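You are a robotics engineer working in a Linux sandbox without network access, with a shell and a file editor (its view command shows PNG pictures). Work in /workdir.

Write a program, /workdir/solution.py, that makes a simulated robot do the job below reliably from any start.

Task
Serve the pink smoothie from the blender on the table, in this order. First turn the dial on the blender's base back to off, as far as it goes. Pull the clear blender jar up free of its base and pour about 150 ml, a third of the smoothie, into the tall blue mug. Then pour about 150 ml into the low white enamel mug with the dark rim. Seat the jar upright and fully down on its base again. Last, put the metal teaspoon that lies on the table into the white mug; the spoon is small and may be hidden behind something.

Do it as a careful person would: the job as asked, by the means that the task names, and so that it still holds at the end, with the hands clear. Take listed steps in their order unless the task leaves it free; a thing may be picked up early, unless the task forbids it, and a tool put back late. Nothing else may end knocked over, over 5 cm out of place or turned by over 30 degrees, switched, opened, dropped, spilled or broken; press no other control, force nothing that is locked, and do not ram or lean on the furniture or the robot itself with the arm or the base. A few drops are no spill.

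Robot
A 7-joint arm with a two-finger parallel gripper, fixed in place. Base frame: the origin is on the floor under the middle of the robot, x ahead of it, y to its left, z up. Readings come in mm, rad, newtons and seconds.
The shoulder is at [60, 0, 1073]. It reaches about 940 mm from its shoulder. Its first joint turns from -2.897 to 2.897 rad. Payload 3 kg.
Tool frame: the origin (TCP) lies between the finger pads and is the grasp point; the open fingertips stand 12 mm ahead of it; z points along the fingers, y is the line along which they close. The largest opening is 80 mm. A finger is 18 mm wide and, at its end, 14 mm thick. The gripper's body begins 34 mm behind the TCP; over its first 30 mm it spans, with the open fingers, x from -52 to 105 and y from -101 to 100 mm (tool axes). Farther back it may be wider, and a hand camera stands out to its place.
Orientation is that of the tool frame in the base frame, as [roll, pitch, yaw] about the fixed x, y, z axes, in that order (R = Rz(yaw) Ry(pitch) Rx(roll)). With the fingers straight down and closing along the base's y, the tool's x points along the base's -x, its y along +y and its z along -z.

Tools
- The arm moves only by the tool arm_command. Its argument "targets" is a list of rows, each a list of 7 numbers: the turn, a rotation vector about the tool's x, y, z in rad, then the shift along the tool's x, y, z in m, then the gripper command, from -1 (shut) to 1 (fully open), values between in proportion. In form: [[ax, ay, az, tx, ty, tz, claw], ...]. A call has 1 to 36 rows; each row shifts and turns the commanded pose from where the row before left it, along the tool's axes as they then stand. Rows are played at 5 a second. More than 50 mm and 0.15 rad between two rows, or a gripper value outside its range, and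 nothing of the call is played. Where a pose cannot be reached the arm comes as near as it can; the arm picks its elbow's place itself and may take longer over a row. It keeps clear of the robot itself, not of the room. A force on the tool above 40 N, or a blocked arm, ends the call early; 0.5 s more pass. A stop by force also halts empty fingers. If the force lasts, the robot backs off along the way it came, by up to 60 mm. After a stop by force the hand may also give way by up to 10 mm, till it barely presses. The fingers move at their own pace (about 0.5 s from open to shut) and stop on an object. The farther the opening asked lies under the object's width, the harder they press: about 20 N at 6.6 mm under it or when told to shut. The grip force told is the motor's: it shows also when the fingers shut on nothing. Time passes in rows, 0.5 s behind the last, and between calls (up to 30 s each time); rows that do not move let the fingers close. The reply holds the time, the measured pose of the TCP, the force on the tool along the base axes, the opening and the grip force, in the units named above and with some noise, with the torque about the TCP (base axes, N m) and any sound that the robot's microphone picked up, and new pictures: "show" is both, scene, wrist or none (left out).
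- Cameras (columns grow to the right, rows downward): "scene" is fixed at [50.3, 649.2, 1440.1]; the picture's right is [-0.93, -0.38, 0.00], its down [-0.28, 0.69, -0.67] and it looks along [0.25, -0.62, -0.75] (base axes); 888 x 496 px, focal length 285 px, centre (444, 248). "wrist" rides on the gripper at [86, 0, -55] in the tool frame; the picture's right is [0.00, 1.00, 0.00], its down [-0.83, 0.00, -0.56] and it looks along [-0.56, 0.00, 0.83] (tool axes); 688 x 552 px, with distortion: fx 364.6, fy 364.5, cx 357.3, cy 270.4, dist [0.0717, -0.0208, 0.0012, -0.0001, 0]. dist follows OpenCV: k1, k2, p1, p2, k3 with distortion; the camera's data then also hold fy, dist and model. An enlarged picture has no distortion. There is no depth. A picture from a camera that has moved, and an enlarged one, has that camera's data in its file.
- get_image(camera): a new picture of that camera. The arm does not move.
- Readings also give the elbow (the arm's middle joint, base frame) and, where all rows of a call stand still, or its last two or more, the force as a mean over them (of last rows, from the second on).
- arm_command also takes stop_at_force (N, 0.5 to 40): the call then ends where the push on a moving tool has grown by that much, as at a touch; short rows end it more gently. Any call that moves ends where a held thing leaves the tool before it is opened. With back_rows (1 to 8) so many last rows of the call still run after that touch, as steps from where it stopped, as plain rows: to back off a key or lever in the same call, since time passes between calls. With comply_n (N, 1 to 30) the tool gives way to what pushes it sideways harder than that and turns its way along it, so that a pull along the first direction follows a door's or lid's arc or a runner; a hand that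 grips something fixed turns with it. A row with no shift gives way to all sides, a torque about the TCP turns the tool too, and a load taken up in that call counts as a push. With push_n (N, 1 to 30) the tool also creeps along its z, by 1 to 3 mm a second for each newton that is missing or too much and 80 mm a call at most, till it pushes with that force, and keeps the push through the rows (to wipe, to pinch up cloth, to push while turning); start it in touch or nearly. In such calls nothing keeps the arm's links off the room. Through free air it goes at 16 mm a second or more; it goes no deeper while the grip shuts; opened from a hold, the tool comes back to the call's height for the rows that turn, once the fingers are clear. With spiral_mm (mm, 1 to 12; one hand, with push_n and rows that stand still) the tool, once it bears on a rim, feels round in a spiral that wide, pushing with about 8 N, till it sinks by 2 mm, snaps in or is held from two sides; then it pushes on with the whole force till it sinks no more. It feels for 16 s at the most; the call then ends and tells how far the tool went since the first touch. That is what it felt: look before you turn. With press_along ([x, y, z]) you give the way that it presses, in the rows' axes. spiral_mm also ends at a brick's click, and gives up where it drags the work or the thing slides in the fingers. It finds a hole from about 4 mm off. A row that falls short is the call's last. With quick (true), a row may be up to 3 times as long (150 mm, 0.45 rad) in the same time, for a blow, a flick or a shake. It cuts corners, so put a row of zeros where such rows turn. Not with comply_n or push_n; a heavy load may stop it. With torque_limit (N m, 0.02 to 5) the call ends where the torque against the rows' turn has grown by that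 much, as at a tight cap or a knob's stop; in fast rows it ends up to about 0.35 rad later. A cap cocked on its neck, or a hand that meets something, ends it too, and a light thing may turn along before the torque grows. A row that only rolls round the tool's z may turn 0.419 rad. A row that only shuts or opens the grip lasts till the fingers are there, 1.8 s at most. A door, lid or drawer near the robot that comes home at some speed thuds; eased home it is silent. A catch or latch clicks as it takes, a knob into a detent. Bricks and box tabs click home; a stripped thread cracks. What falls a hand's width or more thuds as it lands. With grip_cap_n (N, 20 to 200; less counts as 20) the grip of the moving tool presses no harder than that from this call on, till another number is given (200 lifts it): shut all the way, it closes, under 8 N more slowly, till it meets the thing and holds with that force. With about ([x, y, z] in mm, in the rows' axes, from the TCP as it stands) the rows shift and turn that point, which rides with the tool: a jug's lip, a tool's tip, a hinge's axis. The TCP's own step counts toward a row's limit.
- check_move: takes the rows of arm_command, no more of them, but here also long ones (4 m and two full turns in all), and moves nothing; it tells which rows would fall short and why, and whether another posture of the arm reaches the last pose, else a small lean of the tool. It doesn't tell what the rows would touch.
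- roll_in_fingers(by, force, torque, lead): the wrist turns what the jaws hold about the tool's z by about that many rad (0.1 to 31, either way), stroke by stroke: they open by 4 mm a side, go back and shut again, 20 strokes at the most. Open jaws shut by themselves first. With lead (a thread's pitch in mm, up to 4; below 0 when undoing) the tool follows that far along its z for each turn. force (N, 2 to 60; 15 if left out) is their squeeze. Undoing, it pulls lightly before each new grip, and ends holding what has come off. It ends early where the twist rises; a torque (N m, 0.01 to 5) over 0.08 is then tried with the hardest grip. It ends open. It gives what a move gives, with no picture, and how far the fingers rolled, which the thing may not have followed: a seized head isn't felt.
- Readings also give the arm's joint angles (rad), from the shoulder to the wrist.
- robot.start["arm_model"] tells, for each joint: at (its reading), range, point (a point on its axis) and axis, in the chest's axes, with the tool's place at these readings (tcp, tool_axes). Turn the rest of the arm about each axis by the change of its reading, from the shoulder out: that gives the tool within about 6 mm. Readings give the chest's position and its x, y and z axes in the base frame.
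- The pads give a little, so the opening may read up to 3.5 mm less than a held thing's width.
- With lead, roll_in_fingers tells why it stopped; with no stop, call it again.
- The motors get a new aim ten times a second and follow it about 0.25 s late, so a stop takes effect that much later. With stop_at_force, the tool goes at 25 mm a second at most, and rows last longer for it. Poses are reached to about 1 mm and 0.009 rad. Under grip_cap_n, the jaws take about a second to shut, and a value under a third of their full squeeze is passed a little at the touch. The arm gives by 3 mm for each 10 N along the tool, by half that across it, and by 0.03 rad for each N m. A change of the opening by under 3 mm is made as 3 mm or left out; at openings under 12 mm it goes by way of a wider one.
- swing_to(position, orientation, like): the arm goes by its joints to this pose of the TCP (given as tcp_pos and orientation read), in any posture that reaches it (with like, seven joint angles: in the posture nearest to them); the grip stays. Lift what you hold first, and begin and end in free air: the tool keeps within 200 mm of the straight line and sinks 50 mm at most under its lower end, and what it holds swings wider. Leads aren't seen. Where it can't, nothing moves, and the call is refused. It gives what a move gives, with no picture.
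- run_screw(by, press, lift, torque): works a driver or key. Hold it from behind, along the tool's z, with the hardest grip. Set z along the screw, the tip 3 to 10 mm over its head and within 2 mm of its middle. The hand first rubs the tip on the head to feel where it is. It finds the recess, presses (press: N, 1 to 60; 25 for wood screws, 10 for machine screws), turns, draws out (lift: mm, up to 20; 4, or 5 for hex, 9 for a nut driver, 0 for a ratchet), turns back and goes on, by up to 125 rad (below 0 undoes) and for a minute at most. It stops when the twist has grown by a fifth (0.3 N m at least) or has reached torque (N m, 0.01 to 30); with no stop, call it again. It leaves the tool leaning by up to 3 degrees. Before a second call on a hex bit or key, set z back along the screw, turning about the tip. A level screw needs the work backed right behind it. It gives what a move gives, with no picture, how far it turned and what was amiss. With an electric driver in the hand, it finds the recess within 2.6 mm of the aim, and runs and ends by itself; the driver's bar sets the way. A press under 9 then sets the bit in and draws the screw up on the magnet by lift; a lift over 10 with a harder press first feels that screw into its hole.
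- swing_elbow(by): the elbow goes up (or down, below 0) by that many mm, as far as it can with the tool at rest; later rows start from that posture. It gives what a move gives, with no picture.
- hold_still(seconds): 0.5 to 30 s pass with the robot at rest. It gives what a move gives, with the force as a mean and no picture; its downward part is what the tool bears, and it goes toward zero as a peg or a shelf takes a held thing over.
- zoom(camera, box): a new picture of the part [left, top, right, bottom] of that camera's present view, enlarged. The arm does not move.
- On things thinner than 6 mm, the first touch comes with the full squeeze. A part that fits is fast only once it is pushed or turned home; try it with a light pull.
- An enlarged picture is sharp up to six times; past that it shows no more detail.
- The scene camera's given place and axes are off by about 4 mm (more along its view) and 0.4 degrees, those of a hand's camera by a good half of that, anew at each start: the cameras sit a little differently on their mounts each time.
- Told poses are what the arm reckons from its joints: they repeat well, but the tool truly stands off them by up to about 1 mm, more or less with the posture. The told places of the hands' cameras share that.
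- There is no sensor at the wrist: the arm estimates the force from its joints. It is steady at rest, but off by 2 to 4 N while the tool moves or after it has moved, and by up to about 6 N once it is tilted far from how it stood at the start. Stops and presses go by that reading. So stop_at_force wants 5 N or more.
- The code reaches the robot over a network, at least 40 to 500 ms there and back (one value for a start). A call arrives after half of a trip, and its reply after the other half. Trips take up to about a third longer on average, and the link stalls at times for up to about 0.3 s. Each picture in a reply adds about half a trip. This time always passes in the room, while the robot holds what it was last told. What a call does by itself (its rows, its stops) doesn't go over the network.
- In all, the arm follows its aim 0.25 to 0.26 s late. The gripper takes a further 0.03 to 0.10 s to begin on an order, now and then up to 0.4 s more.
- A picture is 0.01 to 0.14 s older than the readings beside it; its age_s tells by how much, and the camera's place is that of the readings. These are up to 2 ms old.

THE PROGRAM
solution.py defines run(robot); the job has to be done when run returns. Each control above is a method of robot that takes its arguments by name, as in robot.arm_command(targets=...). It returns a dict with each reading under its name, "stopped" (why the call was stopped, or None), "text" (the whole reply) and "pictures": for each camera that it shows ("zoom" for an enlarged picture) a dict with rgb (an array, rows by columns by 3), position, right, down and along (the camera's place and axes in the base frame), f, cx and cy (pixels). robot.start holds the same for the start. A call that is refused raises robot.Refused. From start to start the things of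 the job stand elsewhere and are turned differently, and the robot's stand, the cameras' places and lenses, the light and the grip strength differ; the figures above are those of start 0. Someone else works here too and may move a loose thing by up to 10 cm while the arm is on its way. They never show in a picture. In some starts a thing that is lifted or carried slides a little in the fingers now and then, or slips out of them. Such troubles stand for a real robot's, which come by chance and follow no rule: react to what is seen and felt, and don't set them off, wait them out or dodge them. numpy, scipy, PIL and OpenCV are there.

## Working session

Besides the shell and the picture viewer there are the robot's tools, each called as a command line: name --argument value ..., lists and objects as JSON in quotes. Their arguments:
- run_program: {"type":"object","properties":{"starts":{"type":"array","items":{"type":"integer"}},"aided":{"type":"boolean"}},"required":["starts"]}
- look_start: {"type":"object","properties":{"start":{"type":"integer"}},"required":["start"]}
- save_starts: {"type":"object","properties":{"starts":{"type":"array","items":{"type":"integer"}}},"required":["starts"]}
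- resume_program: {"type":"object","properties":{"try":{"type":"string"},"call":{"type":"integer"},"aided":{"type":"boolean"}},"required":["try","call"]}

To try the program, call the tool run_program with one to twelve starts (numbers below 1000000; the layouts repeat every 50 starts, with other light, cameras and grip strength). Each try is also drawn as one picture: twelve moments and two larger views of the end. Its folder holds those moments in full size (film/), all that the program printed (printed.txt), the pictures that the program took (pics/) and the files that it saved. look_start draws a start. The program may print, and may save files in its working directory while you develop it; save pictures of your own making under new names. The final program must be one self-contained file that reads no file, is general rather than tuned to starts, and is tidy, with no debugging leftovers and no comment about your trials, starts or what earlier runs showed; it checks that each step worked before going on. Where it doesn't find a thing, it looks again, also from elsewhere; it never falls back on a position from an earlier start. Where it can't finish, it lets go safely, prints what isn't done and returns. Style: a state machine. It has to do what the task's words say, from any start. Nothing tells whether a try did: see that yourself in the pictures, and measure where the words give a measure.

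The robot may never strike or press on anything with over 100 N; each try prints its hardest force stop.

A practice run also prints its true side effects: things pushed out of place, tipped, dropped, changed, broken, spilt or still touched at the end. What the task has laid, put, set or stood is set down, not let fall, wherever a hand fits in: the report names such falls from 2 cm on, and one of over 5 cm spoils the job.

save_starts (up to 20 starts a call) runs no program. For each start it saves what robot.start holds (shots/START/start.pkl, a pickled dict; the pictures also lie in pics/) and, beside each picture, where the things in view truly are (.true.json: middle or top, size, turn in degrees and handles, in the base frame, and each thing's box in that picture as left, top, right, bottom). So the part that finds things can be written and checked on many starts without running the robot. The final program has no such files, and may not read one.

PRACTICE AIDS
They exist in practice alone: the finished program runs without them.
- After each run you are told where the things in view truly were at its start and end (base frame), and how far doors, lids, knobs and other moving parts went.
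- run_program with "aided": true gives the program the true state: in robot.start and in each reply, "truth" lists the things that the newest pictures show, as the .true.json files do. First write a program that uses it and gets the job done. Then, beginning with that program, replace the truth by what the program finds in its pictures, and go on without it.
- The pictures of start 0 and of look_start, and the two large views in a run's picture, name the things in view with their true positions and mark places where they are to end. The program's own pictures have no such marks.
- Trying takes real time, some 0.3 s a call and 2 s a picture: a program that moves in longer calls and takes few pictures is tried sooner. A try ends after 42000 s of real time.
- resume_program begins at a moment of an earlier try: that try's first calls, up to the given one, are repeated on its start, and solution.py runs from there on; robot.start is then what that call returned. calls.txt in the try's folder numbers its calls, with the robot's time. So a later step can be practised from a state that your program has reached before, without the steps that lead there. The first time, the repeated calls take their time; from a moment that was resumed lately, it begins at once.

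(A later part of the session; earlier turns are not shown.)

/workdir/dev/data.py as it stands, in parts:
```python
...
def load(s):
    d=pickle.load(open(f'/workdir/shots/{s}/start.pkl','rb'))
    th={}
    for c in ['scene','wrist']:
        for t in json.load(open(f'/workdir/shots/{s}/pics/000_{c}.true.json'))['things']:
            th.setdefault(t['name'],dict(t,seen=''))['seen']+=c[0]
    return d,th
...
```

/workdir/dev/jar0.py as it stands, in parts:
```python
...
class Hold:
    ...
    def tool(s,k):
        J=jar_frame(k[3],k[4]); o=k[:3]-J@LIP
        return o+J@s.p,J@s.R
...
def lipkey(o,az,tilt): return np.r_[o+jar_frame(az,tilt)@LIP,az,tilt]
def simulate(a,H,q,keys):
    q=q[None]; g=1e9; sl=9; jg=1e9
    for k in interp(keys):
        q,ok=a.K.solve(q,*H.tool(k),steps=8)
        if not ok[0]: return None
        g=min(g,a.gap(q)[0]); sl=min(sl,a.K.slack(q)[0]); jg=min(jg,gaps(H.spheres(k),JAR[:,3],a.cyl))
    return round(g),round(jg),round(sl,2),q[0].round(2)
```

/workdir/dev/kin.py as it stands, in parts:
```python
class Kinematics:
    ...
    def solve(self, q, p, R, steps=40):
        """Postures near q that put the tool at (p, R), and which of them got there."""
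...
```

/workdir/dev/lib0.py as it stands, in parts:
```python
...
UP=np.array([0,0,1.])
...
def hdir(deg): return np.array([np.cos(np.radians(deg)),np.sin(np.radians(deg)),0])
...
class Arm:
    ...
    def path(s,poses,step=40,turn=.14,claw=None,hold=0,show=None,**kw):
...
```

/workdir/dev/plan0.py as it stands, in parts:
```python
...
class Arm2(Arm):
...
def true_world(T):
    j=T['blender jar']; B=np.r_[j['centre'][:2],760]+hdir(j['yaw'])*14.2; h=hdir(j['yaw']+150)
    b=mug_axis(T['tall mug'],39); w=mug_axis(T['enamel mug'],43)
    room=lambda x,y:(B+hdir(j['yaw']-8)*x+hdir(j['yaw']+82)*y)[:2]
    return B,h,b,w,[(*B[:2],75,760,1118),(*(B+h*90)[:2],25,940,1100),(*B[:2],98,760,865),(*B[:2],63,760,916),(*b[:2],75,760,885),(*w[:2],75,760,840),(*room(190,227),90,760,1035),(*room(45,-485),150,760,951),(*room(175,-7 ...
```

```bash
cd /workdir; for f in dev/lib0.py dev/skin.py dev/kin.py dev/plan0.py dev/jar0.py; do echo "#### $f"; cat $f; done
```

```text
#### dev/lib0.py
import numpy as np, cv2, pickle, json
from scipy.spatial.transform import Rotation as Rot
UP=np.array([0,0,1.])
def unit(v):
    v=np.asarray(v,float); return v/np.linalg.norm(v)
def rot(axis,ang): return Rot.from_rotvec(unit(axis)*ang).as_matrix()
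def frame(z,x):
    z=unit(z); x=np.asarray(x,float); x=unit(x-z*(x@z)); return np.column_stack([x,np.cross(z,x),z])
def hdir(deg): return np.array([np.cos(np.radians(deg)),np.sin(np.radians(deg)),0])
CAM_AT=np.array([86.,0,-55]); CAM_TILT=np.arcsin(0.5621)
def cam_pose(eye,target,up):
    R=frame(np.asarray(target,float)-eye,up)@rot([0,1,0],CAM_TILT)
    return eye-R@CAM_AT,R
class Arm:
    def __init__(s,robot):
        s.r=robot; s.last=robot.start; s.claw=1. if s.last['grip_width']>70 else -1.; s.truth={}; s.note(s.last); s.log=[]
    def note(s,r):
        if 'tcp_pos' in r: s.last=r
        for t in (r.get('truth') or []):
            s.truth[t['name']]=t
        return r
    @property
    def p(s): return np.array(s.last['tcp_pos'],float)
    @property
    def R(s): return Rot.from_euler('xyz',s.last['orientation']).as_matrix()
    def rows(s,poses,step,turn,claw):
        p,R=s.p,s.R; out=[]
        for q,Q in poses:
            w=Rot.from_matrix(R.T@Q).as_rotvec(); d=np.asarray(q)-p
            n=max(1,int(np.ceil(max(np.linalg.norm(d)/step,np.linalg.norm(w)/turn))))
            for i in range(n):
                out.append([*(w/n),*(R.T@d/n/1000),claw]); R=R@Rot.from_rotvec(w/n).as_matrix()
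            p=np.asarray(q,float)
        return [[float(v) for v in r] for r in out]
    def path(s,poses,step=40,turn=.14,claw=None,hold=0,show=None,**kw):
        if claw is not None: s.claw=claw
        rows=s.rows(poses,step,turn,s.claw)+[[0.]*6+[s.claw]]*hold
        for i in range(0,len(rows),36):
            k=dict(kw)
            if show and i+36>=len(rows): k['show']=show
            r=s.note(s.r.arm_command(targets=rows[i:i+36],**k))
            if r['stopped']: print('STOP',r['stopped']); break
        return r
    def go(s,p,R=None,**kw): return s.path([(p,s.R if R is None else R)],**kw)
    def swing(s,p,R,like=None):
        k={} if like is None else {'like':[float(v) for v in like]}
        r=s.note(s.r.swing_to(position=[float(v) for v in p],orientation=[float(v) for v in Rot.from_matrix(R).as_euler('xyz')],**k))
        if r['stopped']: print('STOP',r['stopped'])
        return r
    def grip(s,w,n=1,**kw):
        s.claw=float(w/40-1); return s.note(s.r.arm_command(targets=[[0.]*6+[s.claw]]*n,**kw))
    def pic(s,c='wrist'): return s.note(s.r.get_image(camera=c))['pictures'][c]
    def zoom(s,box,c='wrist'): return s.note(s.r.zoom(camera=c,box=[int(v) for v in box]))['pictures']['zoom']
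    def say(s,tag=''):
        l=s.last; print(tag,'t',l['clock'],'p',l['tcp_pos'],'F',l['wrist_force'],'T',l['ft_torque'],'w',l['grip_width'],l['finger_force'],'q',l['joint angles'])
#### dev/skin.py
HAND_SKIN = ([(0, y, -57, 23) for y in range(-84, 85, 21)] + [(0, y, -84, 28) for y in range(-78, 79, 26)]
             + [(0, 0, -140, 52), (0, -70, -122, 32), (0, 70, -122, 32), (-40, 0, -65, 25),
                (95, 0, -67, 22), (60, 0, -85, 12)])
#### dev/kin.py
class Kinematics:
    """The arm's joints and a skin of spheres, for many postures at once."""

    def __init__(self, start):
        model = start['arm_model']
        chest, axes = np.array(start['chest position']), np.array(start['chest axes'])
        self.home = np.array(model['at'])
        self.low, self.high = np.array(model['range']).T
        self.points = chest + np.array(model['point']) @ axes
        self.axes = np.array([unit(a) for a in np.array(model['axis']) @ axes])
        self.tcp = np.array(start['tcp_pos'])
        self.tool = Rot.from_euler('xyz', start['orientation']).as_matrix()
        self.cross = np.cross(np.eye(3)[None], self.axes[:, None, :])
        self.shoulder = self.points[1]
        elbow, wrist = self.points[3], self.points[5]
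        upper, hinge, fore, side = self.axes[2:6]
        skin = [(2, self.shoulder + upper * s, 62) for s in (130, 200, 270)]
        skin += [(3, elbow + hinge * s, 60) for s in (-55, 0, 55)]
        skin += [(4, wrist - fore * back + side * out, r) for back, out, r in (
            (300, 0, 62), (230, 0, 60), (180, 45, 52), (130, 80, 42), (80, 90, 44), (0, 78, 56), (0, 35, 56))]
        skin += [(5, wrist - side * 5, 54)]
        skin += [(5, self.tcp - self.tool[:, 2] * s, 54) for s in (190, 250)]
        skin += [(6, self.tcp + self.tool @ at, r) for *at, r in HAND_SKIN]
        self.link = np.array([s[0] for s in skin])
        self.skin = np.array([s[1] for s in skin])
        self.radii = np.array([s[2] for s in skin], float)

    def links(self, q):
        turn, shift = np.tile(np.eye(3), (len(q), 1, 1)), np.zeros((len(q), 3))
        turns, shifts = [], []
        for k, point, angle in zip(self.cross, self.points, (q - self.home).T):
            angle = angle[:, None, None]
            after = turn @ (np.eye(3) + np.sin(angle) * k + (1 - np.cos(angle)) * (k @ k))
            turn, shift = after, shift + (turn - after) @ point
            turns.append(turn)
            shifts.append(shift)
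        return np.stack(turns, 1), np.stack(shifts, 1)

    def tool_pose(self, q):
        turns, shifts = self.links(q)
        return turns[:, 6] @ self.tcp + shifts[:, 6], turns[:, 6] @ self.tool

    def spheres(self, q):
        turns, shifts = self.links(q)
        return np.einsum('nsij,sj->nsi', turns[:, self.link], self.skin) + shifts[:, self.link]

    def solve(self, q, p, R, steps=40):
        """Postures near q that put the tool at (p, R), and which of them got there."""
        for _ in range(steps):
            turns, shifts = self.links(q)
            tcp = turns[:, 6] @ self.tcp + shifts[:, 6]
            twist = Rot.from_matrix(R @ (turns[:, 6] @ self.tool).transpose(0, 2, 1)).as_rotvec()
            error = np.hstack([(p - tcp) / 300, twist])
            miss = np.linalg.norm(error, axis=1)
            if miss.max() < 1e-3:
                break
            axes = np.einsum('nkij,kj->nki', turns, self.axes)
            points = np.einsum('nkij,kj->nki', turns, self.points) + shifts
            jac = np.concatenate([np.cross(axes, tcp[:, None] - points) / 300, axes], 2)
            for _ in range(2):
                gram = jac.transpose(0, 2, 1) @ jac + 2e-3 * np.eye(6)
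                step = (jac @ np.linalg.solve(gram, error[..., None]))[..., 0]
                stuck = ((q <= self.low) & (step < 0)) | ((q >= self.high) & (step > 0))
                jac = jac * ~stuck[..., None]
            step *= np.minimum(1, 0.4 / np.maximum(np.abs(step).max(1, keepdims=True), 1e-9))
            q = np.clip(q + step, self.low, self.high)
        return q, miss < 4e-3

    def slack(self, q):
        """How far the postures are from the joints' stops and from a stretched elbow, in rad."""
        return np.minimum(np.minimum(q - self.low, self.high - q).min(-1), q[..., 3] - 0.55)

    def seeds(self, count, rng):
        return rng.uniform(self.low, self.high, (count, 7)) * [0.6, 0.8, 0.7, 1, 0.9, 1, 1]
#### dev/plan0.py
import warnings; warnings.filterwarnings('ignore',message='Gimbal')
def gaps(S,radii,cyl,table=760):
    cyl=np.array(cyl,float)
    dr=np.linalg.norm(S[...,None,:2]-cyl[:,:2],axis=-1)-cyl[:,2]; dz=np.maximum(S[...,None,2]-cyl[:,4],cyl[:,3]-S[...,None,2])
    d=np.hypot(np.maximum(dr,0),np.maximum(dz,0))+np.minimum(np.maximum(dr,dz),0)
    return (np.minimum(d.min(-1),S[...,2]-table)-radii).min(-1)
class Arm2(Arm):
    def __init__(s,robot,start=None):
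        Arm.__init__(s,robot); s.K=Kinematics(start or robot.start); s.rng=np.random.default_rng(0); s.cyl=[]
    @property
    def q(s): return np.array(s.last['joint angles'])
    def gap(s,q): return gaps(s.K.spheres(q),s.K.radii,s.cyl)
    def line(s,a,b): return s.gap(np.linspace(a,b,int(np.abs(a-b).max()/.05)+2)).min()
    def postures(s,p,R):
        q,ok=s.K.solve(np.vstack([s.q,s.K.seeds(200,s.rng)]),p,R); q=q[ok]
        return q[(s.gap(q)>10)&(s.K.slack(q)>.15)]
    def travel(s,p,R,q=None):
        if q is None:
            qs=s.postures(p,R); q=qs[np.argmin(np.linalg.norm(qs-s.q,axis=1)-np.minimum(s.gap(qs),80)/40-3*np.minimum(s.K.slack(qs),.5))]
        need=min(30,s.gap(np.array([s.q,q])).min()-3); way=[q]
        if s.line(s.q,q)<need:
            vs=np.clip((s.q+q)/2+s.rng.normal(size=(400,7))*np.linspace(.1,1,400)[:,None],s.K.low+.2,s.K.high-.2)
            way=[next(v for v in vs[s.gap(vs)>40] if min(s.line(s.q,v),s.line(v,q))>=need),q]
        for w in way:
            n=int(np.abs(w-s.q).max()/1.6)+1
            for v in np.linspace(s.q,w,n+1)[1:]:
                P,RR=s.K.tool_pose(v[None]); s.swing(P[0],RR[0],v); print('  swing',s.last['clock'],'qerr',np.abs(s.q-v).max().round(3))
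def mug_axis(t,r):
    return np.r_[t['centre'][:2],760]-hdir(t['yaw'])*(t['size'][0]/2-r)
def true_world(T):
    j=T['blender jar']; B=np.r_[j['centre'][:2],760]+hdir(j['yaw'])*14.2; h=hdir(j['yaw']+150)
    b=mug_axis(T['tall mug'],39); w=mug_axis(T['enamel mug'],43)
    room=lambda x,y:(B+hdir(j['yaw']-8)*x+hdir(j['yaw']+82)*y)[:2]
    return B,h,b,w,[(*B[:2],75,760,1118),(*(B+h*90)[:2],25,940,1100),(*B[:2],98,760,865),(*B[:2],63,760,916),(*b[:2],75,760,885),(*w[:2],75,760,840),(*room(190,227),90,760,1035),(*room(45,-485),150,760,951),(*room(175,-75),80,760,871),(*room(330,-150),150,760,1000)]
#### dev/jar0.py
def ring(r,z,n,s): return [(r*np.cos(a),r*np.sin(a),z,s) for a in np.arange(n)*2*np.pi/n]
JAR=np.array(ring(38,12,8,14)+[(0,0,58,60),(0,0,105,64),(0,0,150,67)]+ring(56,190,10,13)+ring(68,217,16,7))
def jar_frame(az,tilt): return rot(UP,np.radians(az))@rot([0,1,0],np.radians(tilt))
LIP=np.array([73,0,223.])
def interp(keys,step=25,turn=.09):
    out=[np.array(keys[0],float)]
    for k in keys[1:]:
        k=np.array(k,float); d=k-out[-1]; n=int(max(np.linalg.norm(d[:3])/step,np.radians(np.abs(d[3:]).max())/turn))+1
        out+=list(np.linspace(out[-1],k,n+1)[1:])
    return out
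class Hold:
    def __init__(s,beta,zg,z0=1):
        s.R=frame([np.cos(np.radians(beta)),0,np.sin(np.radians(beta))],UP); s.p=np.array([-103,0,zg-895.])-s.R[:,2]*z0
    def tool(s,k):
        J=jar_frame(k[3],k[4]); o=k[:3]-J@LIP
        return o+J@s.p,J@s.R
    def spheres(s,k):
        J=jar_frame(k[3],k[4]); return k[:3]+(JAR[:,:3]-LIP)@J.T
def lipkey(o,az,tilt): return np.r_[o+jar_frame(az,tilt)@LIP,az,tilt]
def simulate(a,H,q,keys):
    q=q[None]; g=1e9; sl=9; jg=1e9
    for k in interp(keys):
        q,ok=a.K.solve(q,*H.tool(k),steps=8)
        if not ok[0]: return None
        g=min(g,a.gap(q)[0]); sl=min(sl,a.K.slack(q)[0]); jg=min(jg,gaps(H.spheres(k),JAR[:,3],a.cyl))
    return round(g),round(jg),round(sl,2),q[0].round(2)
```

```bash
cd /workdir; for f in dev/e3.py dev/e7.py dev/e8.py dev/vis.py dev/data.py dev/sheet.py; do echo "#### $f"; cat $f; done
```

```text
#### dev/e3.py
def run(robot):
    a=Arm(robot)
    B=np.array([490,500,760.])
    n=hdir(-82); r=hdir(8); ax=n*np.cos(.09)+UP*np.sin(.09); u=np.cross(ax,r)
    front=B+[0,0,60]+n*78.8+ax*23.3
    phi,t=np.radians(-22),np.radians(48)
    up=u*np.cos(phi)+r*np.sin(phi); rt=np.cross(up,ax)
    R=frame(-(ax*np.cos(t)+up*np.sin(t)),ax)
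    def tcp(deg,gap=0,e=8.):
        th=np.radians(deg); d=u*np.cos(th)+r*np.sin(th); side=-np.cross(d,ax)
        c=front-d*12+side*(5+gap)
        apex=c-ax*e+up*e/np.tan(t)
        return apex-rt*14+R[:,0]*9-R[:,2]*10
    a.grip(0)
    a.swing(tcp(60,10)+ax*70+UP*100,R); a.say()
    a.go(tcp(60,10)+ax*50,R,hold=2,show='wrist'); a.say()
    a.go(tcp(60,8),R,step=8,hold=3,show='both'); a.say('pre')
    for deg in (60,50,40,30,20,10,5,0,-4,-8,-12):
        a.go(tcp(deg),R,step=1,hold=3,stop_at_force=12); a.say(deg); print('   err',(a.p-tcp(deg)).round(1),[l for l in a.last['text'].split('\n') if 'sound' in l or 'hear' in l], a.truth['blender dial']['now'])
        if deg in(30,0,-12): a.pic(); print(a.truth['blender dial']['now'])
    a.go(tcp(0,3),R,step=3)
    a.go(tcp(0,3)+ax*50,R,step=10,hold=2,show='wrist'); print(a.truth['blender dial']['now'])
    a.go(tcp(0,3)+ax*70+UP*200,R,claw=1)
    h=hdir(158); G=B+h*103+UP*300; R=frame(-h,UP)
    a.go(B+[-200,-120,360],a.R)
    a.swing(G+h*80+UP*20,R); a.say()
    a.go(G+h*60,R,hold=1,show='both',claw=.2); a.say()
    a.go(G,R,step=12,hold=3,show='wrist'); a.say('at')
    a.grip(0,4); a.say('shut')
    for dz in (2,4,7,10,15,25,40):
        a.go(G+UP*dz,R,step=2,hold=3); a.say(dz); print(a.last['text'].split('\n')[-1][:200])
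    a.pic(); a.pic('scene'); print(a.truth['blender jar'])
    a.note(robot.hold_still(seconds=10)); a.say(); a.pic(); print(a.truth['blender jar'])
#### dev/e7.py
def proj(c,P):
    d=np.asarray(P,float)-c['position']; z=d@c['along']
    return np.array([c['cx']+c['f']*(d@c['right'])/z,c['cy']+c['f']*(d@c['down'])/z])
def true_jar(j,az):
    # origin (bottom centre) and tilt from the true box: centre is at (-14.2*cos.., 111.5)
    c=np.array(j['centre']); hd=np.array(j['handles'][0])
    t=np.radians(j['tilt']); J=jar_frame(az,j['tilt'])
    return hd-J@[-104,0,127]
def run(robot):
    a=Arm2(robot); B,h,b,w,a.cyl=true_world(a.truth); sc=robot.start['pictures']['scene']
    b0,piv,zg=30,22,1023
    H=Hold(b0,zg); k0=lipkey(B+UP*135,-22,0); G,R=H.tool(k0)
    q,_=a.K.solve(np.array([[1.6,0.85,-0.3,1.73,-1.6,1.9,-0.73]]),G+h*70+UP*20,R)
    for v in np.linspace(a.q,q[0],9)[[4,7]]:
        P,RR=a.K.tool_pose(v[None]); a.swing(P[0],RR[0],v)
    def jar(tag,show='wrist',rows=2):
        a.grip((a.claw+1)*40,rows,show=show); j=a.truth['blender jar']; l=a.last
        x=a.R[:,0]; z=a.R[:,2]; el=np.degrees(np.arctan2(z[2],x[2])); y=a.R[:,1]; az=np.degrees(np.arctan2(y[1],y[0]))+90
        print(tag,'t',l['clock'],'F',l['wrist_force'],'w',l['grip_width'],'tilt',j['tilt'],'rel %.1f'%(el+j['tilt']),'handle in tool',((np.array(j['handles'][0])-a.p)@a.R).round(1),'foot',j['foot_top_z'][0],'origin',(true_jar(j,az)-B).round(),[l for l in a.last['text'].split('\n')[11:] if 'chest' not in l])
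    def zs(P,n=74):
        u=proj(sc,P); a.zoom([u[0]-n,u[1]-n*.558,u[0]+n,u[1]+n*.558],'scene')
    a.go(G+h*50,R,step=15,claw=0)
    a.go(G,R,step=6,hold=2)
    a.grip(0,3); jar('shut')
    E=B+UP*135-h*48
    def pivot(t): return E+h*t*.25+jar_frame(-22,t)@(H.p-[48,0,0])
    for t in (8,16,22):
        a.go(pivot(t),R,step=2.5); jar(t)
    for dz in (5,12,25,50):
        a.go(pivot(piv)+UP*dz,R,step=2.5); jar(dz)
    H=Hold(b0+piv,zg); J=jar_frame(-22,piv); k=lipkey(a.p-J@H.p,-22,piv)
    L=b+UP*160-hdir(-60)*12
    def to(k2,**kw):
        nonlocal k
        a.path([H.tool(x) for x in interp([k,k2],**kw)[1:]],step=45); k=k2
    to(np.r_[L[:2],1150,-60,30],step=20); jar('30')
    to(np.r_[L+UP*70,-60,50],step=20); jar('50')
    to(np.r_[L,-60,62],step=12,turn=.04); jar('62')
    for t in (65,67,69,71,73):
        to(np.r_[L,-60,t],turn=.02); jar(t); jar(t,rows=15)
    to(np.r_[L,-60,62],turn=.05); jar('back')
    to(np.r_[L+UP*60+hdir(30)*110,-60,55],step=12); jar('side')
#### dev/e8.py
def proj(c,P):
    d=np.asarray(P,float)-c['position']; z=d@c['along']
    return np.array([c['cx']+c['f']*(d@c['right'])/z,c['cy']+c['f']*(d@c['down'])/z])
def true_jar(j,az):
    # origin (bottom centre) and tilt from the true box: centre is at (-14.2*cos.., 111.5)
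    c=np.array(j['centre']); hd=np.array(j['handles'][0])
    t=np.radians(j['tilt']); J=jar_frame(az,j['tilt'])
    return hd-J@[-104,0,127]
def run(robot):
    import os; print(os.getcwd(),os.listdir('.')[:20],os.path.exists('/workdir/shots'),list(robot.start))
    a=Arm(robot); a.claw=-1.; B=np.array([490,500,760.]); b=np.array([325,295,760.])-hdir(169)*19.5
    def jar(tag,show='wrist',rows=2):
        a.grip((a.claw+1)*40,rows,show=show); j=a.truth['blender jar']; l=a.last
        x=a.R[:,0]; z=a.R[:,2]; el=np.degrees(np.arctan2(z[2],x[2])); y=a.R[:,1]; az=np.degrees(np.arctan2(y[1],y[0]))+90
        print(tag,'t',l['clock'],'F',l['wrist_force'],'w',l['grip_width'],'tilt',j['tilt'],'rel %.1f'%(el+j['tilt']),'handle in tool',((np.array(j['handles'][0])-a.p)@a.R).round(1),'foot',j['foot_top_z'][0],'origin',(true_jar(j,az)-B).round(),[l for l in a.last['text'].split('\n')[11:] if 'chest' not in l])

    H=Hold(48.5,1023); k=lipkey(a.p-jar_frame(-60,69.5)@H.p,-60,69.5); print('lip off',k[:3]-b)
    L=b+UP*150-hdir(-60)*12
    def to(k2,**kw):
        nonlocal k
        a.path([H.tool(x) for x in interp([k,k2],**kw)[1:]],step=45); k=k2
    for t in (71,73,75,77):
        to(np.r_[L,-60,t],turn=.02,step=5); jar(t)
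        print([robot.hold_still(seconds=1.5)['wrist_force'][2] for i in range(5)]); jar(t)
    to(np.r_[L,-60,64],turn=.05); jar('back')
    to(np.r_[L+UP*50+hdir(30)*150+hdir(-60)*70,-60,62],step=12); jar('side')
    u=proj(a.last['pictures']['wrist'],b+UP*110); a.zoom([u[0]-75,u[1]-60,u[0]+75,u[1]+60])
#### dev/vis.py
import json,cv2,numpy as np
from lib0 import *
def loadpic(f):
    c={k:(np.array(v,float) if isinstance(v,list) else v) for k,v in json.load(open(f[:-4]+'.json')).items()}
    c['rgb']=cv2.imread(f)[:,:,::-1].copy(); return c
def project(c,P):
    d=np.asarray(P,float)-c['position']; z=np.maximum(d@c['along'],1e-3)
    x=d@c['right']/z; y=d@c['down']/z
    if c.get('dist') is not None:
        k1,k2,p1,p2,k3=c['dist']; r2=np.minimum(x*x+y*y,2.2); g=1+k1*r2+k2*r2*r2+k3*r2**3
        x,y=x*g+2*p1*x*y+p2*(r2+2*x*x),y*g+p1*(r2+2*y*y)+2*p2*x*y
    return np.stack([c['cx']+c['f']*x,c['cy']+c.get('fy',c['f'])*y],-1)
def rect(c,o,u,v,ur,vr,s=3,grid=10):
    U,V=np.meshgrid(np.arange(ur[0],ur[1],1/s),np.arange(vr[1],vr[0],-1/s))
    px=project(c,np.asarray(o)+U[...,None]*np.asarray(u)+V[...,None]*np.asarray(v)).astype(np.float32)-0.5
    im=cv2.remap(c['rgb'][:,:,::-1],px[...,0],px[...,1],cv2.INTER_CUBIC)
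    if grid:
        for a in range(int(np.ceil(ur[0]/grid))*grid,ur[1],grid):
            for b in range(int(np.ceil(vr[0]/grid))*grid,vr[1],grid):
                cv2.circle(im,(int((a-ur[0])*s),int((vr[1]-b)*s)),1,(0,255,0),-1)
            if a%(2*grid)==0: cv2.putText(im,str(a),(int((a-ur[0])*s)-10,12),0,.4,(0,255,255))
        for b in range(int(np.ceil(vr[0]/grid))*grid,vr[1],grid):
            if b%(2*grid)==0: cv2.putText(im,str(b),(0,int((vr[1]-b)*s)+4),0,.4,(0,255,255))
    return im
#### dev/data.py
import pickle,json,numpy as np,glob,os
def load(s):
    d=pickle.load(open(f'/workdir/shots/{s}/start.pkl','rb'))
    th={}
    for c in ['scene','wrist']:
        for t in json.load(open(f'/workdir/shots/{s}/pics/000_{c}.true.json'))['things']:
            th.setdefault(t['name'],dict(t,seen=''))['seen']+=c[0]
    return d,th
def starts(): return sorted(map(int,os.listdir('/workdir/shots')))
#### dev/sheet.py
import sys,cv2,numpy as np
def sheet(files,out,cols=3,scale=0.66):
    ims=[cv2.imread(f) if isinstance(f,str) else f for f in files]
    ims=[cv2.resize(i,None,fx=scale,fy=scale,interpolation=cv2.INTER_AREA) for i in ims]
    h=max(i.shape[0] for i in ims); w=max(i.shape[1] for i in ims)
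    rows=(len(ims)+cols-1)//cols
    S=np.zeros((rows*h,cols*w,3),np.uint8)
    for k,i in enumerate(ims):
        if isinstance(files[k],str): cv2.putText(i,files[k][-30:],(3,14),0,0.45,(0,255,255),1)
        S[k//cols*h:k//cols*h+i.shape[0],k%cols*w:k%cols*w+i.shape[1]]=i
    cv2.imwrite(out,S)
if __name__=='__main__':
    sheet(sys.argv[4:],sys.argv[1],int(sys.argv[2]),float(sys.argv[3]))
```

```bash
cd /workdir; cat runs/011_start0/printed.txt | cut -c1-400 | head -60; cat runs/011_start0/calls.txt | cut -c1-160 | tail -50; ls -la --time-style=full-iso runs/011_start0 runs/011_start0/pics 2>/dev/null | head -70; ls keep/*
```

```text
/workdir/runs/011_start0 ['.link', 'solution.py', 'printed.txt', 'pics'] True ['stopped', 'text', 'clock', 'tcp_pos', 'orientation', 'wrist_force', 'mean force', 'ft_torque', 'grip_width', 'finger_force', 'joint angles', 'elbow', "joints allow a turn about the tool's z of", 'chest position', 'chest axes', 'truth', 'pictures', 'arm_model']
lip off [ -2.06476132   3.37121549 169.45702796]
71 t 75.0 F [-0.8, -3.1, -7.5] w 16.0 tilt 71 rel 48.6 handle in tool [-0.8 -0.1  0.3] foot 809.0 origin [-270.    4.  145.] []
[-7.4, -7.3, -7.2, -7.4, -7.0]
71 t 86.4 F [-0.7, -2.8, -7.2] w 16.0 tilt 71 rel 48.6 handle in tool [-0.8 -0.1  0.3] foot 809.0 origin [-270.    4.  145.] []
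73 t 88.5 F [-1.8, 1.8, -10.0] w 16.0 tilt 73 rel 48.5 handle in tool [-0.4  0.4  0.7] foot 816.0 origin [-268.    4.  153.] []
[-9.8, -9.6, -9.5, -9.4, -9.4]
73 t 99.9 F [-2.1, 1.6, -9.5] w 16.0 tilt 73 rel 48.5 handle in tool [-0.8 -0.1  0. ] foot 816.0 origin [-268.    5.  153.] []
75 t 102.1 F [-2.2, -0.3, -7.8] w 16.0 tilt 75 rel 48.6 handle in tool [-1.3  0.9  0.7] foot 824.0 origin [-270.    4.  162.] []
[-7.7, -7.5, -7.6, -7.6, -7.4]
75 t 113.5 F [-2.1, -0.2, -7.5] w 16.0 tilt 75 rel 48.6 handle in tool [-1.3  0.9  0.7] foot 824.0 origin [-270.    4.  162.] []
77 t 115.5 F [-1.9, 1.5, -6.3] w 16.0 tilt 77 rel 48.4 handle in tool [-1.3  0.1  0.1] foot 830.0 origin [-269.    4.  169.] []
[-6.0, -6.0, -5.9, -5.8, -5.8]
77 t 127.0 F [-1.9, 1.6, -6.0] w 16.0 tilt 77 rel 48.4 handle in tool [-1.4 -0.   0.2] foot 830.0 origin [-269.    4.  169.] []
back t 129.6 F [-2.7, 1.9, -6.1] w 16.0 tilt 64 rel 48.2 handle in tool [-0.8  0.5  0.1] foot 785.0 origin [-268.    2.  117.] []
side t 134.2 F [-4.4, 0.5, -4.2] w 16.0 tilt 64 rel 50.3 handle in tool [-3.4  0.7  2.2] foot 843.0 origin [-105.   19.  158.] []
29 49.6 s arm_command
30 50.7 s arm_command
31 51.7 s arm_command
32 55.3 s arm_command
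33 56.4 s arm_command
34 57.4 s arm_command
35 61.0 s arm_command
36 62.0 s arm_command
37 63.0 s arm_command
38 66.7 s arm_command
39 67.7 s arm_command
40 68.7 s arm_command
41 72.3 s arm_command
42 74.0 s arm_command
43 75.0 s arm_command
44 77.1 s hold_still
45 79.2 s hold_still
46 81.3 s hold_still
47 83.4 s hold_still
48 85.4 s hold_still
49 86.4 s arm_command
50 87.5 s arm_command
51 88.5 s arm_command
52 90.6 s hold_still
53 92.7 s hold_still
54 94.8 s hold_still
55 96.8 s hold_still
56 98.9 s hold_still
57 99.9 s arm_command
58 101.1 s arm_command
59 102.1 s arm_command
60 104.2 s hold_still
61 106.3 s hold_still
62 108.4 s hold_still
63 110.4 s hold_still
64 112.5 s hold_still
65 113.5 s arm_command
66 114.5 s arm_command
67 115.5 s arm_command
68 117.7 s hold_still
69 119.7 s hold_still
70 121.8 s hold_still
71 123.9 s hold_still
72 126.0 s hold_still
73 127.0 s arm_command
74 128.6 s arm_command
75 129.6 s arm_command
76 133.2 s arm_command
77 134.2 s arm_command
78 134.4 s zoom
runs/011_start0:
total 1764
drwxr-xr-x  4 agent agent    4096 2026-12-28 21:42:56.741135466 +0000 .
drwxr-xr-x 11 agent agent    4096 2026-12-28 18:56:31.648658116 +0000 ..
-rw-r--r--  1 agent agent    1690 1970-01-01 00:00:00.000000000 +0000 calls.txt
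drwxr-xr-x  2 agent agent    4096 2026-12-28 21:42:56.717135465 +0000 film
-rw-r--r--  1 agent agent 1762047 1970-01-01 00:00:00.000000000 +0000 film.png
drwxr-xr-x  2 agent agent    4096 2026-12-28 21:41:37.552062822 +0000 pics
-rw-r--r--  1 agent agent    1799 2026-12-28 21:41:35.561131585 +0000 printed.txt
-rw-r--r--  1 agent agent   12487 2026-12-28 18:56:31.652658116 +0000 solution.py

runs/011_start0/pics:
total 5832
drwxr-xr-x 2 agent agent   4096 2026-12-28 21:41:37.552062822 +0000 .
drwxr-xr-x 4 agent agent   4096 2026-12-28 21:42:56.741135466 +0000 ..
-rw-r--r-- 1 agent agent    280 1970-01-01 00:00:00.000000000 +0000 053_wrist.json
-rw-r--r-- 1 agent agent 492562 1970-01-01 00:00:00.000000000 +0000 053_wrist.png
-rw-r--r-- 1 agent agent    279 1970-01-01 00:00:00.000000000 +0000 056_wrist.json
-rw-r--r-- 1 agent agent 490154 1970-01-01 00:00:00.000000000 +0000 056_wrist.png
-rw-r--r-- 1 agent agent    279 1970-01-01 00:00:00.000000000 +0000 064_wrist.json
-rw-r--r-- 1 agent agent 490616 1970-01-01 00:00:00.000000000 +0000 064_wrist.png
-rw-r--r-- 1 agent agent    276 1970-01-01 00:00:00.000000000 +0000 066_wrist.json
-rw-r--r-- 1 agent agent 491895 1970-01-01 00:00:00.000000000 +0000 066_wrist.png
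-rw-r--r-- 1 agent agent    277 1970-01-01 00:00:00.000000000 +0000 074_wrist.json
-rw-r--r-- 1 agent agent 495148 1970-01-01 00:00:00.000000000 +0000 074_wrist.png
-rw-r--r-- 1 agent agent    280 1970-01-01 00:00:00.000000000 +0000 076_wrist.json
-rw-r--r-- 1 agent agent 487072 1970-01-01 00:00:00.000000000 +0000 076_wrist.png
-rw-r--r-- 1 agent agent    280 1970-01-01 00:00:00.000000000 +0000 084_wrist.json
-rw-r--r-- 1 agent agent 487146 1970-01-01 00:00:00.000000000 +0000 084_wrist.png
-rw-r--r-- 1 agent agent    279 1970-01-01 00:00:00.000000000 +0000 087_wrist.json
-rw-r--r-- 1 agent agent 493865 1970-01-01 00:00:00.000000000 +0000 087_wrist.png
-rw-r--r-- 1 agent agent    279 1970-01-01 00:00:00.000000000 +0000 094_wrist.json
-rw-r--r-- 1 agent agent 497655 1970-01-01 00:00:00.000000000 +0000 094_wrist.png
-rw-r--r-- 1 agent agent    278 1970-01-01 00:00:00.000000000 +0000 097_wrist.json
-rw-r--r-- 1 agent agent 503656 1970-01-01 00:00:00.000000000 +0000 097_wrist.png
-rw-r--r-- 1 agent agent    276 1970-01-01 00:00:00.000000000 +0000 099_wrist.json
-rw-r--r-- 1 agent agent 518822 1970-01-01 00:00:00.000000000 +0000 099_wrist.png
-rw-r--r-- 1 agent agent    201 1970-01-01 00:00:00.000000000 +0000 100_zoom.json
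-rw-r--r-- 1 agent agent 447335 1970-01-01 00:00:00.000000000 +0000 100_zoom.png
keep/010:
000_scene.json
000_scene.png
000_wrist.json
000_wrist.png
007_wrist.json
007_wrist.png
010_wrist.json
010_wrist.png
013_wrist.json
013_wrist.png
015_wrist.json
015_wrist.png
018_wrist.json
018_wrist.png
020_wrist.json
020_wrist.png
022_wrist.json
022_wrist.png
025_wrist.json
025_wrist.png
028_wrist.json
028_wrist.png
030_wrist.json
030_wrist.png
033_wrist.json
033_wrist.png
035_wrist.json
035_wrist.png
036_wrist.json
036_wrist.png
039_wrist.json
039_wrist.png
040_wrist.json
040_wrist.png
043_wrist.json
043_wrist.png
044_wrist.json
044_wrist.png
047_wrist.json
047_wrist.png
048_wrist.json
048_wrist.png
051_wrist.json
051_wrist.png
052_wrist.json
052_wrist.png
055_wrist.json
055_wrist.png
058_wrist.json
058_wrist.png

keep/011:
053_wrist.json
053_wrist.png
056_wrist.json
056_wrist.png
064_wrist.json
064_wrist.png
066_wrist.json
066_wrist.png
074_wrist.json
074_wrist.png
076_wrist.json
076_wrist.png
084_wrist.json
084_wrist.png
087_wrist.json
087_wrist.png
094_wrist.json
094_wrist.png
097_wrist.json
097_wrist.png
099_wrist.json
099_wrist.png
100_zoom.json
100_zoom.png
```

View /workdir/start0/pics/000_scene.png

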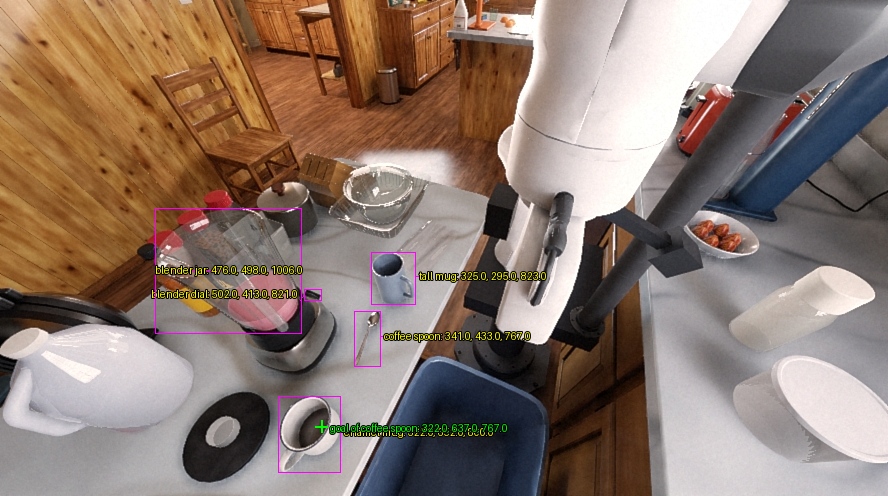

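View /workdir/start0/pics/000_wrist.png

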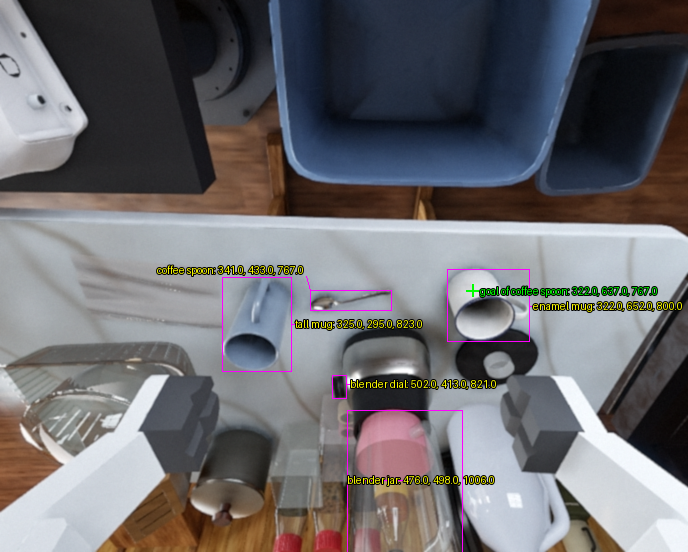

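```bash
cd /workdir
python3 - <<'E'
import sys; sys.path.insert(0,'dev')
from data import *
d,t=load(0)
for k,v in t.items(): print(v)
print(d['text'][:1500])
E
cat runs/010_start0/printed.txt | cut -c1-220; cat runs/010_start0/calls.txt | head -30; ls -la runs/010_start0
```

```text
{'name': 'blender dial', 'centre': [502.0, 413.0, 821.0], 'handles': [[503.0, 407.0, 821.0]], 'moves': 'turns', 'axis': [-0.14, 0.99, -0.09], 'pivot': [501.0, 422.0, 820.0], 'now': 60.0, 'shut_open': [0.0, 60.0], 'box': [304, 289, 321, 300], 'seen': 'sw'}
{'name': 'blender jar', 'centre': [476.0, 498.0, 1006.0], 'size': [177.0, 148.0, 223.0], 'yaw': 8.0, 'tilt': 0, 'foot_top_z': [895.0, 1118.0], 'handles': [[394.0, 539.0, 1022.0]], 'box': [155, 208, 301, 333], 'seen': 'sw'}
{'name': 'tall mug', 'centre': [325.0, 295.0, 823.0], 'size': [117.0, 78.0, 125.0], 'yaw': 169.0, 'tilt': 0, 'foot_top_z': [760.0, 885.0], 'handles': [[274.0, 305.0, 831.0]], 'box': [371, 252, 415, 304], 'seen': 'sw'}
{'name': 'enamel mug', 'centre': [322.0, 652.0, 800.0], 'size': [118.0, 86.0, 80.0], 'yaw': 88.0, 'tilt': 0, 'foot_top_z': [760.0, 840.0], 'handles': [[324.0, 709.0, 811.0]], 'box': [278, 396, 340, 472], 'seen': 'sw'}
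{'name': 'coffee spoon', 'centre': [341.0, 433.0, 767.0], 'size': [140.0, 29.0, 14.0], 'yaw': -81.0, 'tilt': 0, 'foot_top_z': [760.0, 774.0], 'handles': [[338.0, 452.0, 767.0]], 'box': [354, 311, 380, 366], 'seen': 'sw'}
clock: 0.0
tcp_pos: [34.3, 445.2, 1202.7]
orientation: [3.141, 0.0, 3.14]
wrist_force: [0.0, 0.0, 0.0]
ft_torque: [0.0, 0.0, 0.0]
grip_width: 80.0
finger_force: 0.0
joint angles: [1.002, -0.426, 0.515, 2.108, 0.208, 1.414, 1.445]
elbow: [-9.2, -32.9, 1389.8]
chest position: [0.1, -0.1, 1072.8]
chest axes: [[1.0, 0.0, 0.0], [0.0, 1.0, 0.0], [0.0, 0.0, 1.0]]
shut t 10.6 F [-3.5, 0.9, 0.2] w 16.0 tilt 0 rel 29.8 handle in tool [-0.4 -0.2 -1.2] foot 895.0 origin [  0.   0. 135.] []
8 t 14.4 F [-2.8, 0.6, -5.1] w 16.0 tilt 7 rel 36.7 handle in tool [-0.1 -0.1 -1.6] foot 889.0 origin [  0.   0. 141.] []
16 t 18.2 F [-2.4, 1.5, -6.0] w 16.0 tilt 15 rel 44.6 handle in tool [ 0.1 -0.3 -1.9] foot 882.0 origin [ -1.   1. 149.] []
22 t 21.5 F [-10.2, 2.3, -6.8] w 16.0 tilt 19 rel 47.2 handle in tool [-0.3 -0.2 -1.6] foot 881.0 origin [  2.   1. 155.] []
5 t 23.7 F [-9.7, 2.2, -8.8] w 16.0 tilt 20 rel 49.7 handle in tool [-0.3  0.  -0.9] foot 885.0 origin [  2.  -0. 159.] []
12 t 25.9 F [-8.8, 1.6, -9.6] w 16.0 tilt 20 rel 50.4 handle in tool [-0.6 -0.2 -0.8] foot 893.0 origin [  4.  -2. 167.] []
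25 t 28.7 F [-2.3, -0.3, -10.6] w 16.0 tilt 18 rel 50.3 handle in tool [-0.6  0.1 -0.3] foot 912.0 origin [ 10.  -6. 183.] []
50 t 32.3 F [-4.0, 0.7, -9.6] w 16.0 tilt 20 rel 50.4 handle in tool [-0.4 -0.2 -0.3] foot 930.0 origin [  4.  -2. 204.] []
30 t 37.5 F [-3.9, 1.3, -8.1] w 16.0 tilt 28 rel 49.7 handle in tool [-1.4  0.4 -0. ] foot 946.0 origin [-237.  -54.  234.] []
50 t 41.0 F [-3.6, 0.3, -8.3] w 16.0 tilt 48 rel 50.2 handle in tool [-0.6 -0.  -0.2] foot 825.0 origin [-258.  -16.  141.] []
62 t 43.8 F [-3.0, 0.0, -6.5] w 16.0 tilt 58 rel 48.0 handle in tool [-0.9 -0.1  0.4] foot 788.0 origin [-261.   -7.  115.] []
65 t 46.0 F [-2.7, -0.4, -8.7] w 16.0 tilt 61 rel 48.2 handle in tool [-1.2  0.4  0.2] foot 797.0 origin [-263.   -6.  125.] []
65 t 49.6 F [-2.8, -0.6, -8.7] w 16.0 tilt 61 rel 48.2 handle in tool [-1.2  0.4  0.2] foot 797.0 origin [-263.   -6.  125.] []
67 t 51.7 F [-2.4, -0.1, -9.8] w 16.0 tilt 64 rel 49.0 handle in tool [-1.5  0.2 -0.1] foot 804.0 origin [-265.   -3.  135.] []
67 t 55.3 F [-2.3, -0.1, -9.8] w 16.0 tilt 64 rel 49.0 handle in tool [-1.4  0.2  0. ] foot 804.0 origin [-265.   -3.  135.] []
69 t 57.4 F [-2.0, -0.4, -9.0] w 16.0 tilt 66 rel 49.0 handle in tool [-1.1  0.1 -0.4] foot 810.0 origin [-266.   -2.  143.] []
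69 t 61.0 F [-1.9, -0.5, -9.1] w 16.0 tilt 65 rel 48.0 handle in tool [-1.1  0.1 -0.4] foot 810.0 origin [-265.   -4.  142.] []
71 t 63.0 F [-2.1, 0.2, -8.7] w 16.0 tilt 67 rel 48.0 handle in tool [-1.5  0.7  0.4] foot 816.0 origin [-264.   -4.  149.] []
71 t 66.7 F [-2.2, 0.4, -8.8] w 16.0 tilt 67 rel 48.0 handle in tool [-1.4  0.7  0.4] foot 816.0 origin [-264.   -4.  149.] []
73 t 68.7 F [-1.7, 0.9, -10.4] w 16.0 tilt 70 rel 48.9 handle in tool [-1.3  0.   0.3] foot 823.0 origin [-266.   -1.  159.] []
73 t 72.3 F [-2.0, 1.0, -10.5] w 16.0 tilt 70 rel 48.9 handle in tool [-1.3  0.   0.3] foot 823.0 origin [-266.   -1.  159.] []
back t 74.8 F [-1.6, -2.6, -7.6] w 16.0 tilt 59 rel 48.8 handle in tool [-0.8  0.1  0.7] foot 788.0 origin [-263.   -6.  115.] []
side t 78.6 F [-2.1, -0.6, -9.2] w 16.0 tilt 51 rel 48.2 handle in tool [-1.   0.4  0. ] foot 828.0 origin [-164.   41.  147.] []
1 2.3 s swing_to
2 4.2 s swing_to
3 5.4 s arm_command
4 8.2 s arm_command
5 9.6 s arm_command
6 10.6 s arm_command
7 13.4 s arm_command
8 14.4 s arm_command
9 17.2 s arm_command
10 18.2 s arm_command
11 20.5 s arm_command
12 21.5 s arm_command
13 22.7 s arm_command
14 23.7 s arm_command
15 25.0 s arm_command
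16 25.9 s arm_command
17 27.7 s arm_command
18 28.7 s arm_command
19 31.3 s arm_command
20 32.3 s arm_command
21 36.5 s arm_command
22 37.5 s arm_command
23 40.0 s arm_command
24 41.0 s arm_command
25 42.8 s arm_command
26 43.8 s arm_command
27 45.0 s arm_command
28 46.0 s arm_command
29 49.6 s arm_command
30 50.7 s arm_command
total 1784
drwxr-xr-x  4 agent agent    4096 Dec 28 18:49 .
drwxr-xr-x 11 agent agent    4096 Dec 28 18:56 ..
-rw-r--r--  1 agent agent     970 Jan  1  1970 calls.txt
drwxr-xr-x  2 agent agent    4096 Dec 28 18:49 film
-rw-r--r--  1 agent agent 1782566 Jan  1  1970 film.png
drwxr-xr-x  2 agent agent    4096 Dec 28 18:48 pics
-rw-r--r--  1 agent agent    2911 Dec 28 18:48 printed.txt
-rw-r--r--  1 agent agent   13009 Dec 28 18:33 solution.py
```

View /workdir/keep/011/100_zoom.png

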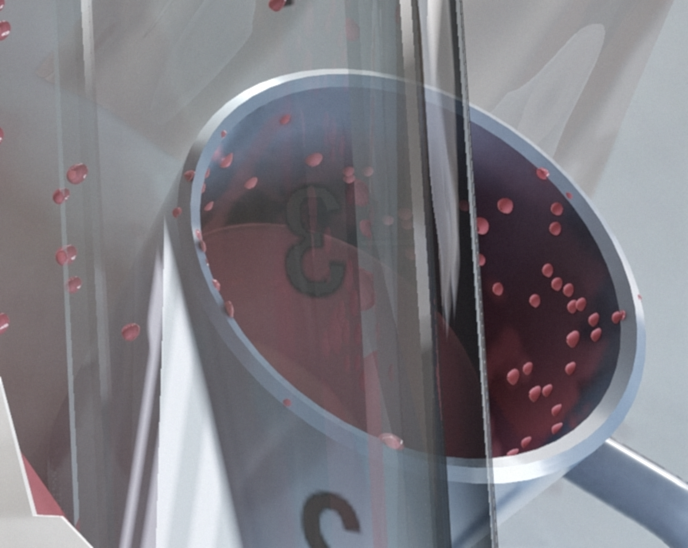

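View /workdir/keep/011/076_wrist.png

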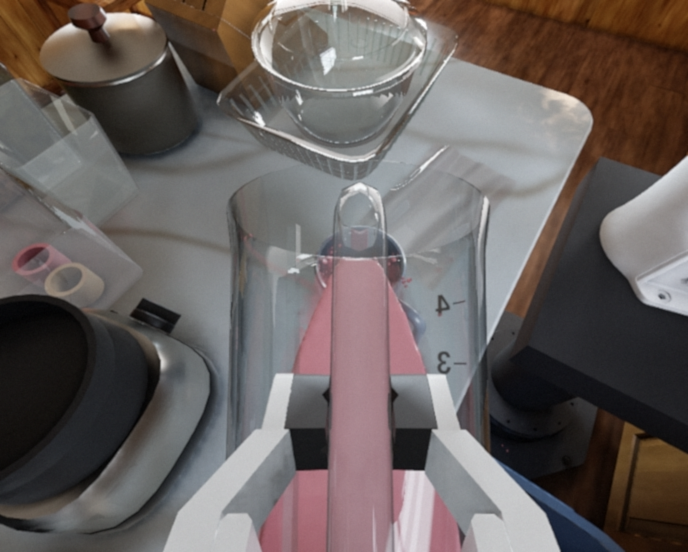

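```bash
cd /workdir; cat > dev/timed.py <<'E'
import time,os
class Timed:
    def __init__(s,robot,limit):
        s._r=robot; s.start=robot.start; s.Refused=robot.Refused; s._c=robot.start['clock']; s._limit=limit
        f='/workdir/t0.txt'
        if not os.path.exists(f): open(f,'w').write(str(time.time()))
        s._t0=float(open(f).read()); s._log=open('timing.txt','w'); s._n=0
    def __getattr__(s,name):
        def call(**k):
            t=time.time()
            if t-s._t0>s._limit: raise TimeoutError('real time guard')
            r=getattr(s._r,name)(**k); s._n+=1; c=r.get('clock',s._c)
            print(s._n,name,k.get('show',''),'at %.0f real %.1f sim %.1f clock %.1f'%(t-s._t0,time.time()-t,c-s._c,c),file=s._log,flush=True); s._c=c
            return r
        return call
E
cat > /tmp/sim9.py <<'E'
import sys; sys.path.insert(0,'/workdir/dev')
from data import *
exec(''.join(open(f'/workdir/dev/{f}.py').read() for f in ['lib0','skin','kin','plan0','jar0']))
d,T=load(0)
class Rb: start=d
a=Arm2(Rb); B,h,b,w,a.cyl=true_world(T); print(B,b,w)
H=Hold(30,1023); G,R=H.tool(lipkey(B+UP*135,-22,0))
q,_=a.K.solve(np.array([[1.6,0.85,-0.3,1.73,-1.6,1.9,-0.73]]),G+h*70+UP*20,R)
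q,_=a.K.solve(q,G+UP*70,R); q=q[0]
a.cyl=a.cyl[2:]; 
H=Hold(48.5,1023); k=lipkey(B+UP*200,-22,18.5)
for azb in (-60,-45,-30):
  for azw in (0,15,30):
    Lb=b+UP*150-hdir(azb)*12; Lw=w+UP*105-hdir(azw)*12
    keys=[k,np.r_[Lb[:2],1150,azb,30],np.r_[Lb+UP*90,azb,50],np.r_[Lb+UP*20,azb,66],np.r_[Lb,azb,75],np.r_[Lb+UP*20,azb,66],np.r_[Lb+UP*110,azb,60],
      np.r_[Lw+UP*150,azw,60],np.r_[Lw+UP*30,azw,72],np.r_[Lw,azw,81],np.r_[Lw+UP*30,azw,72],np.r_[Lw+UP*150,azw,55],k+[0,0,60,0,0],k]
    qq=q; out=[]
    for k1,k2 in zip(keys,keys[1:]):
        r=simulate(a,H,qq,[k1,k2])
        if r is None: out.append(None); break
        qq=r[3]; out.append(r[:3])
    print(azb,azw,[(o[0],o[1],float(o[2])) if o else o for o in out])
E
python3 /tmp/sim9.py
```

```text
[490.06180658 499.97625803 760.        ] [344.14173008 291.27922459 760.        ] [321.44160805 636.00974677 760.        ]
-60 0 [(95, 29, 0.63), (188, 57, 0.63), (175, 22, 0.86), (175, 14, 1.1), (175, 14, 1.1), (175, 22, 0.91), (235, 94, 0.91), (217, 39, 1.04), (205, 21, 1.14), (205, 21, 1.14), (217, 39, 1.01), (155, 61, 1.01), (95, 29, 1.09)]
-60 15 [(95, 29, 0.63), (188, 57, 0.63), (175, 22, 0.86), (175, 14, 1.1), (175, 14, 1.1), (175, 22, 0.91), (235, 94, 0.91), (217, 39, 0.94), (205, 21, 0.94), (205, 21, 0.94), (217, 39, 0.93), (155, 61, 0.93), (95, 29, 1.08)]
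-60 30 [(95, 29, 0.63), (188, 57, 0.63), (175, 22, 0.86), (175, 14, 1.1), (175, 14, 1.1), (175, 22, 0.91), (235, 94, 0.65), (210, 39, 0.65), (205, 21, 0.69), (205, 21, 0.69), (210, 39, 0.62), (155, 61, 0.62), (95, 29, 1.06)]
-45 0 [(95, 29, 0.73), (217, 57, 0.73), (201, 22, 1.0), (198, 14, 0.91), (198, 14, 0.91), (201, 22, 1.0), (254, 94, 1.02), (217, 39, 1.03), (205, 21, 1.13), (205, 21, 1.13), (217, 39, 1.0), (155, 61, 1.0), (95, 29, 1.1)]
-45 15 [(95, 29, 0.73), (217, 57, 0.73), (201, 22, 1.0), (198, 14, 0.91), (198, 14, 0.91), (201, 22, 1.0), (254, 94, 0.94), (217, 39, 0.93), (205, 21, 0.94), (205, 21, 0.94), (217, 39, 0.93), (155, 61, 0.93), (95, 29, 1.08)]
-45 30 [(95, 29, 0.73), (217, 57, 0.73), (201, 22, 1.0), (198, 14, 0.91), (198, 14, 0.91), (201, 22, 1.0), (254, 94, 0.65), (210, 39, 0.65), (205, 21, 0.69), (205, 21, 0.69), (210, 39, 0.62), (155, 61, 0.62), (95, 29, 1.07)]
-30 0 [(95, 29, 0.81), (217, 57, 0.81), (201, 22, 0.72), (198, 14, 0.66), (198, 14, 0.66), (201, 22, 0.72), (254, 94, 0.8), (217, 39, 0.99), (205, 21, 1.09), (205, 21, 1.09), (217, 39, 0.96), (155, 61, 0.96), (95, 29, 1.09)]
-30 15 [(95, 29, 0.81), (217, 57, 0.81), (201, 22, 0.72), (198, 14, 0.66), (198, 14, 0.66), (201, 22, 0.72), (254, 94, 0.8), (217, 39, 0.93), (205, 21, 0.94), (205, 21, 0.93), (217, 39, 0.93), (155, 61, 0.93), (95, 29, 1.1)]
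-30 30 [(95, 29, 0.81), (217, 57, 0.81), (201, 22, 0.72), (198, 14, 0.66), (198, 14, 0.66), (201, 22, 0.72), (254, 94, 0.64), (210, 39, 0.65), (205, 21, 0.69), (205, 21, 0.69), (210, 39, 0.62), (155, 61, 0.62), (95, 29, 1.1)]
```

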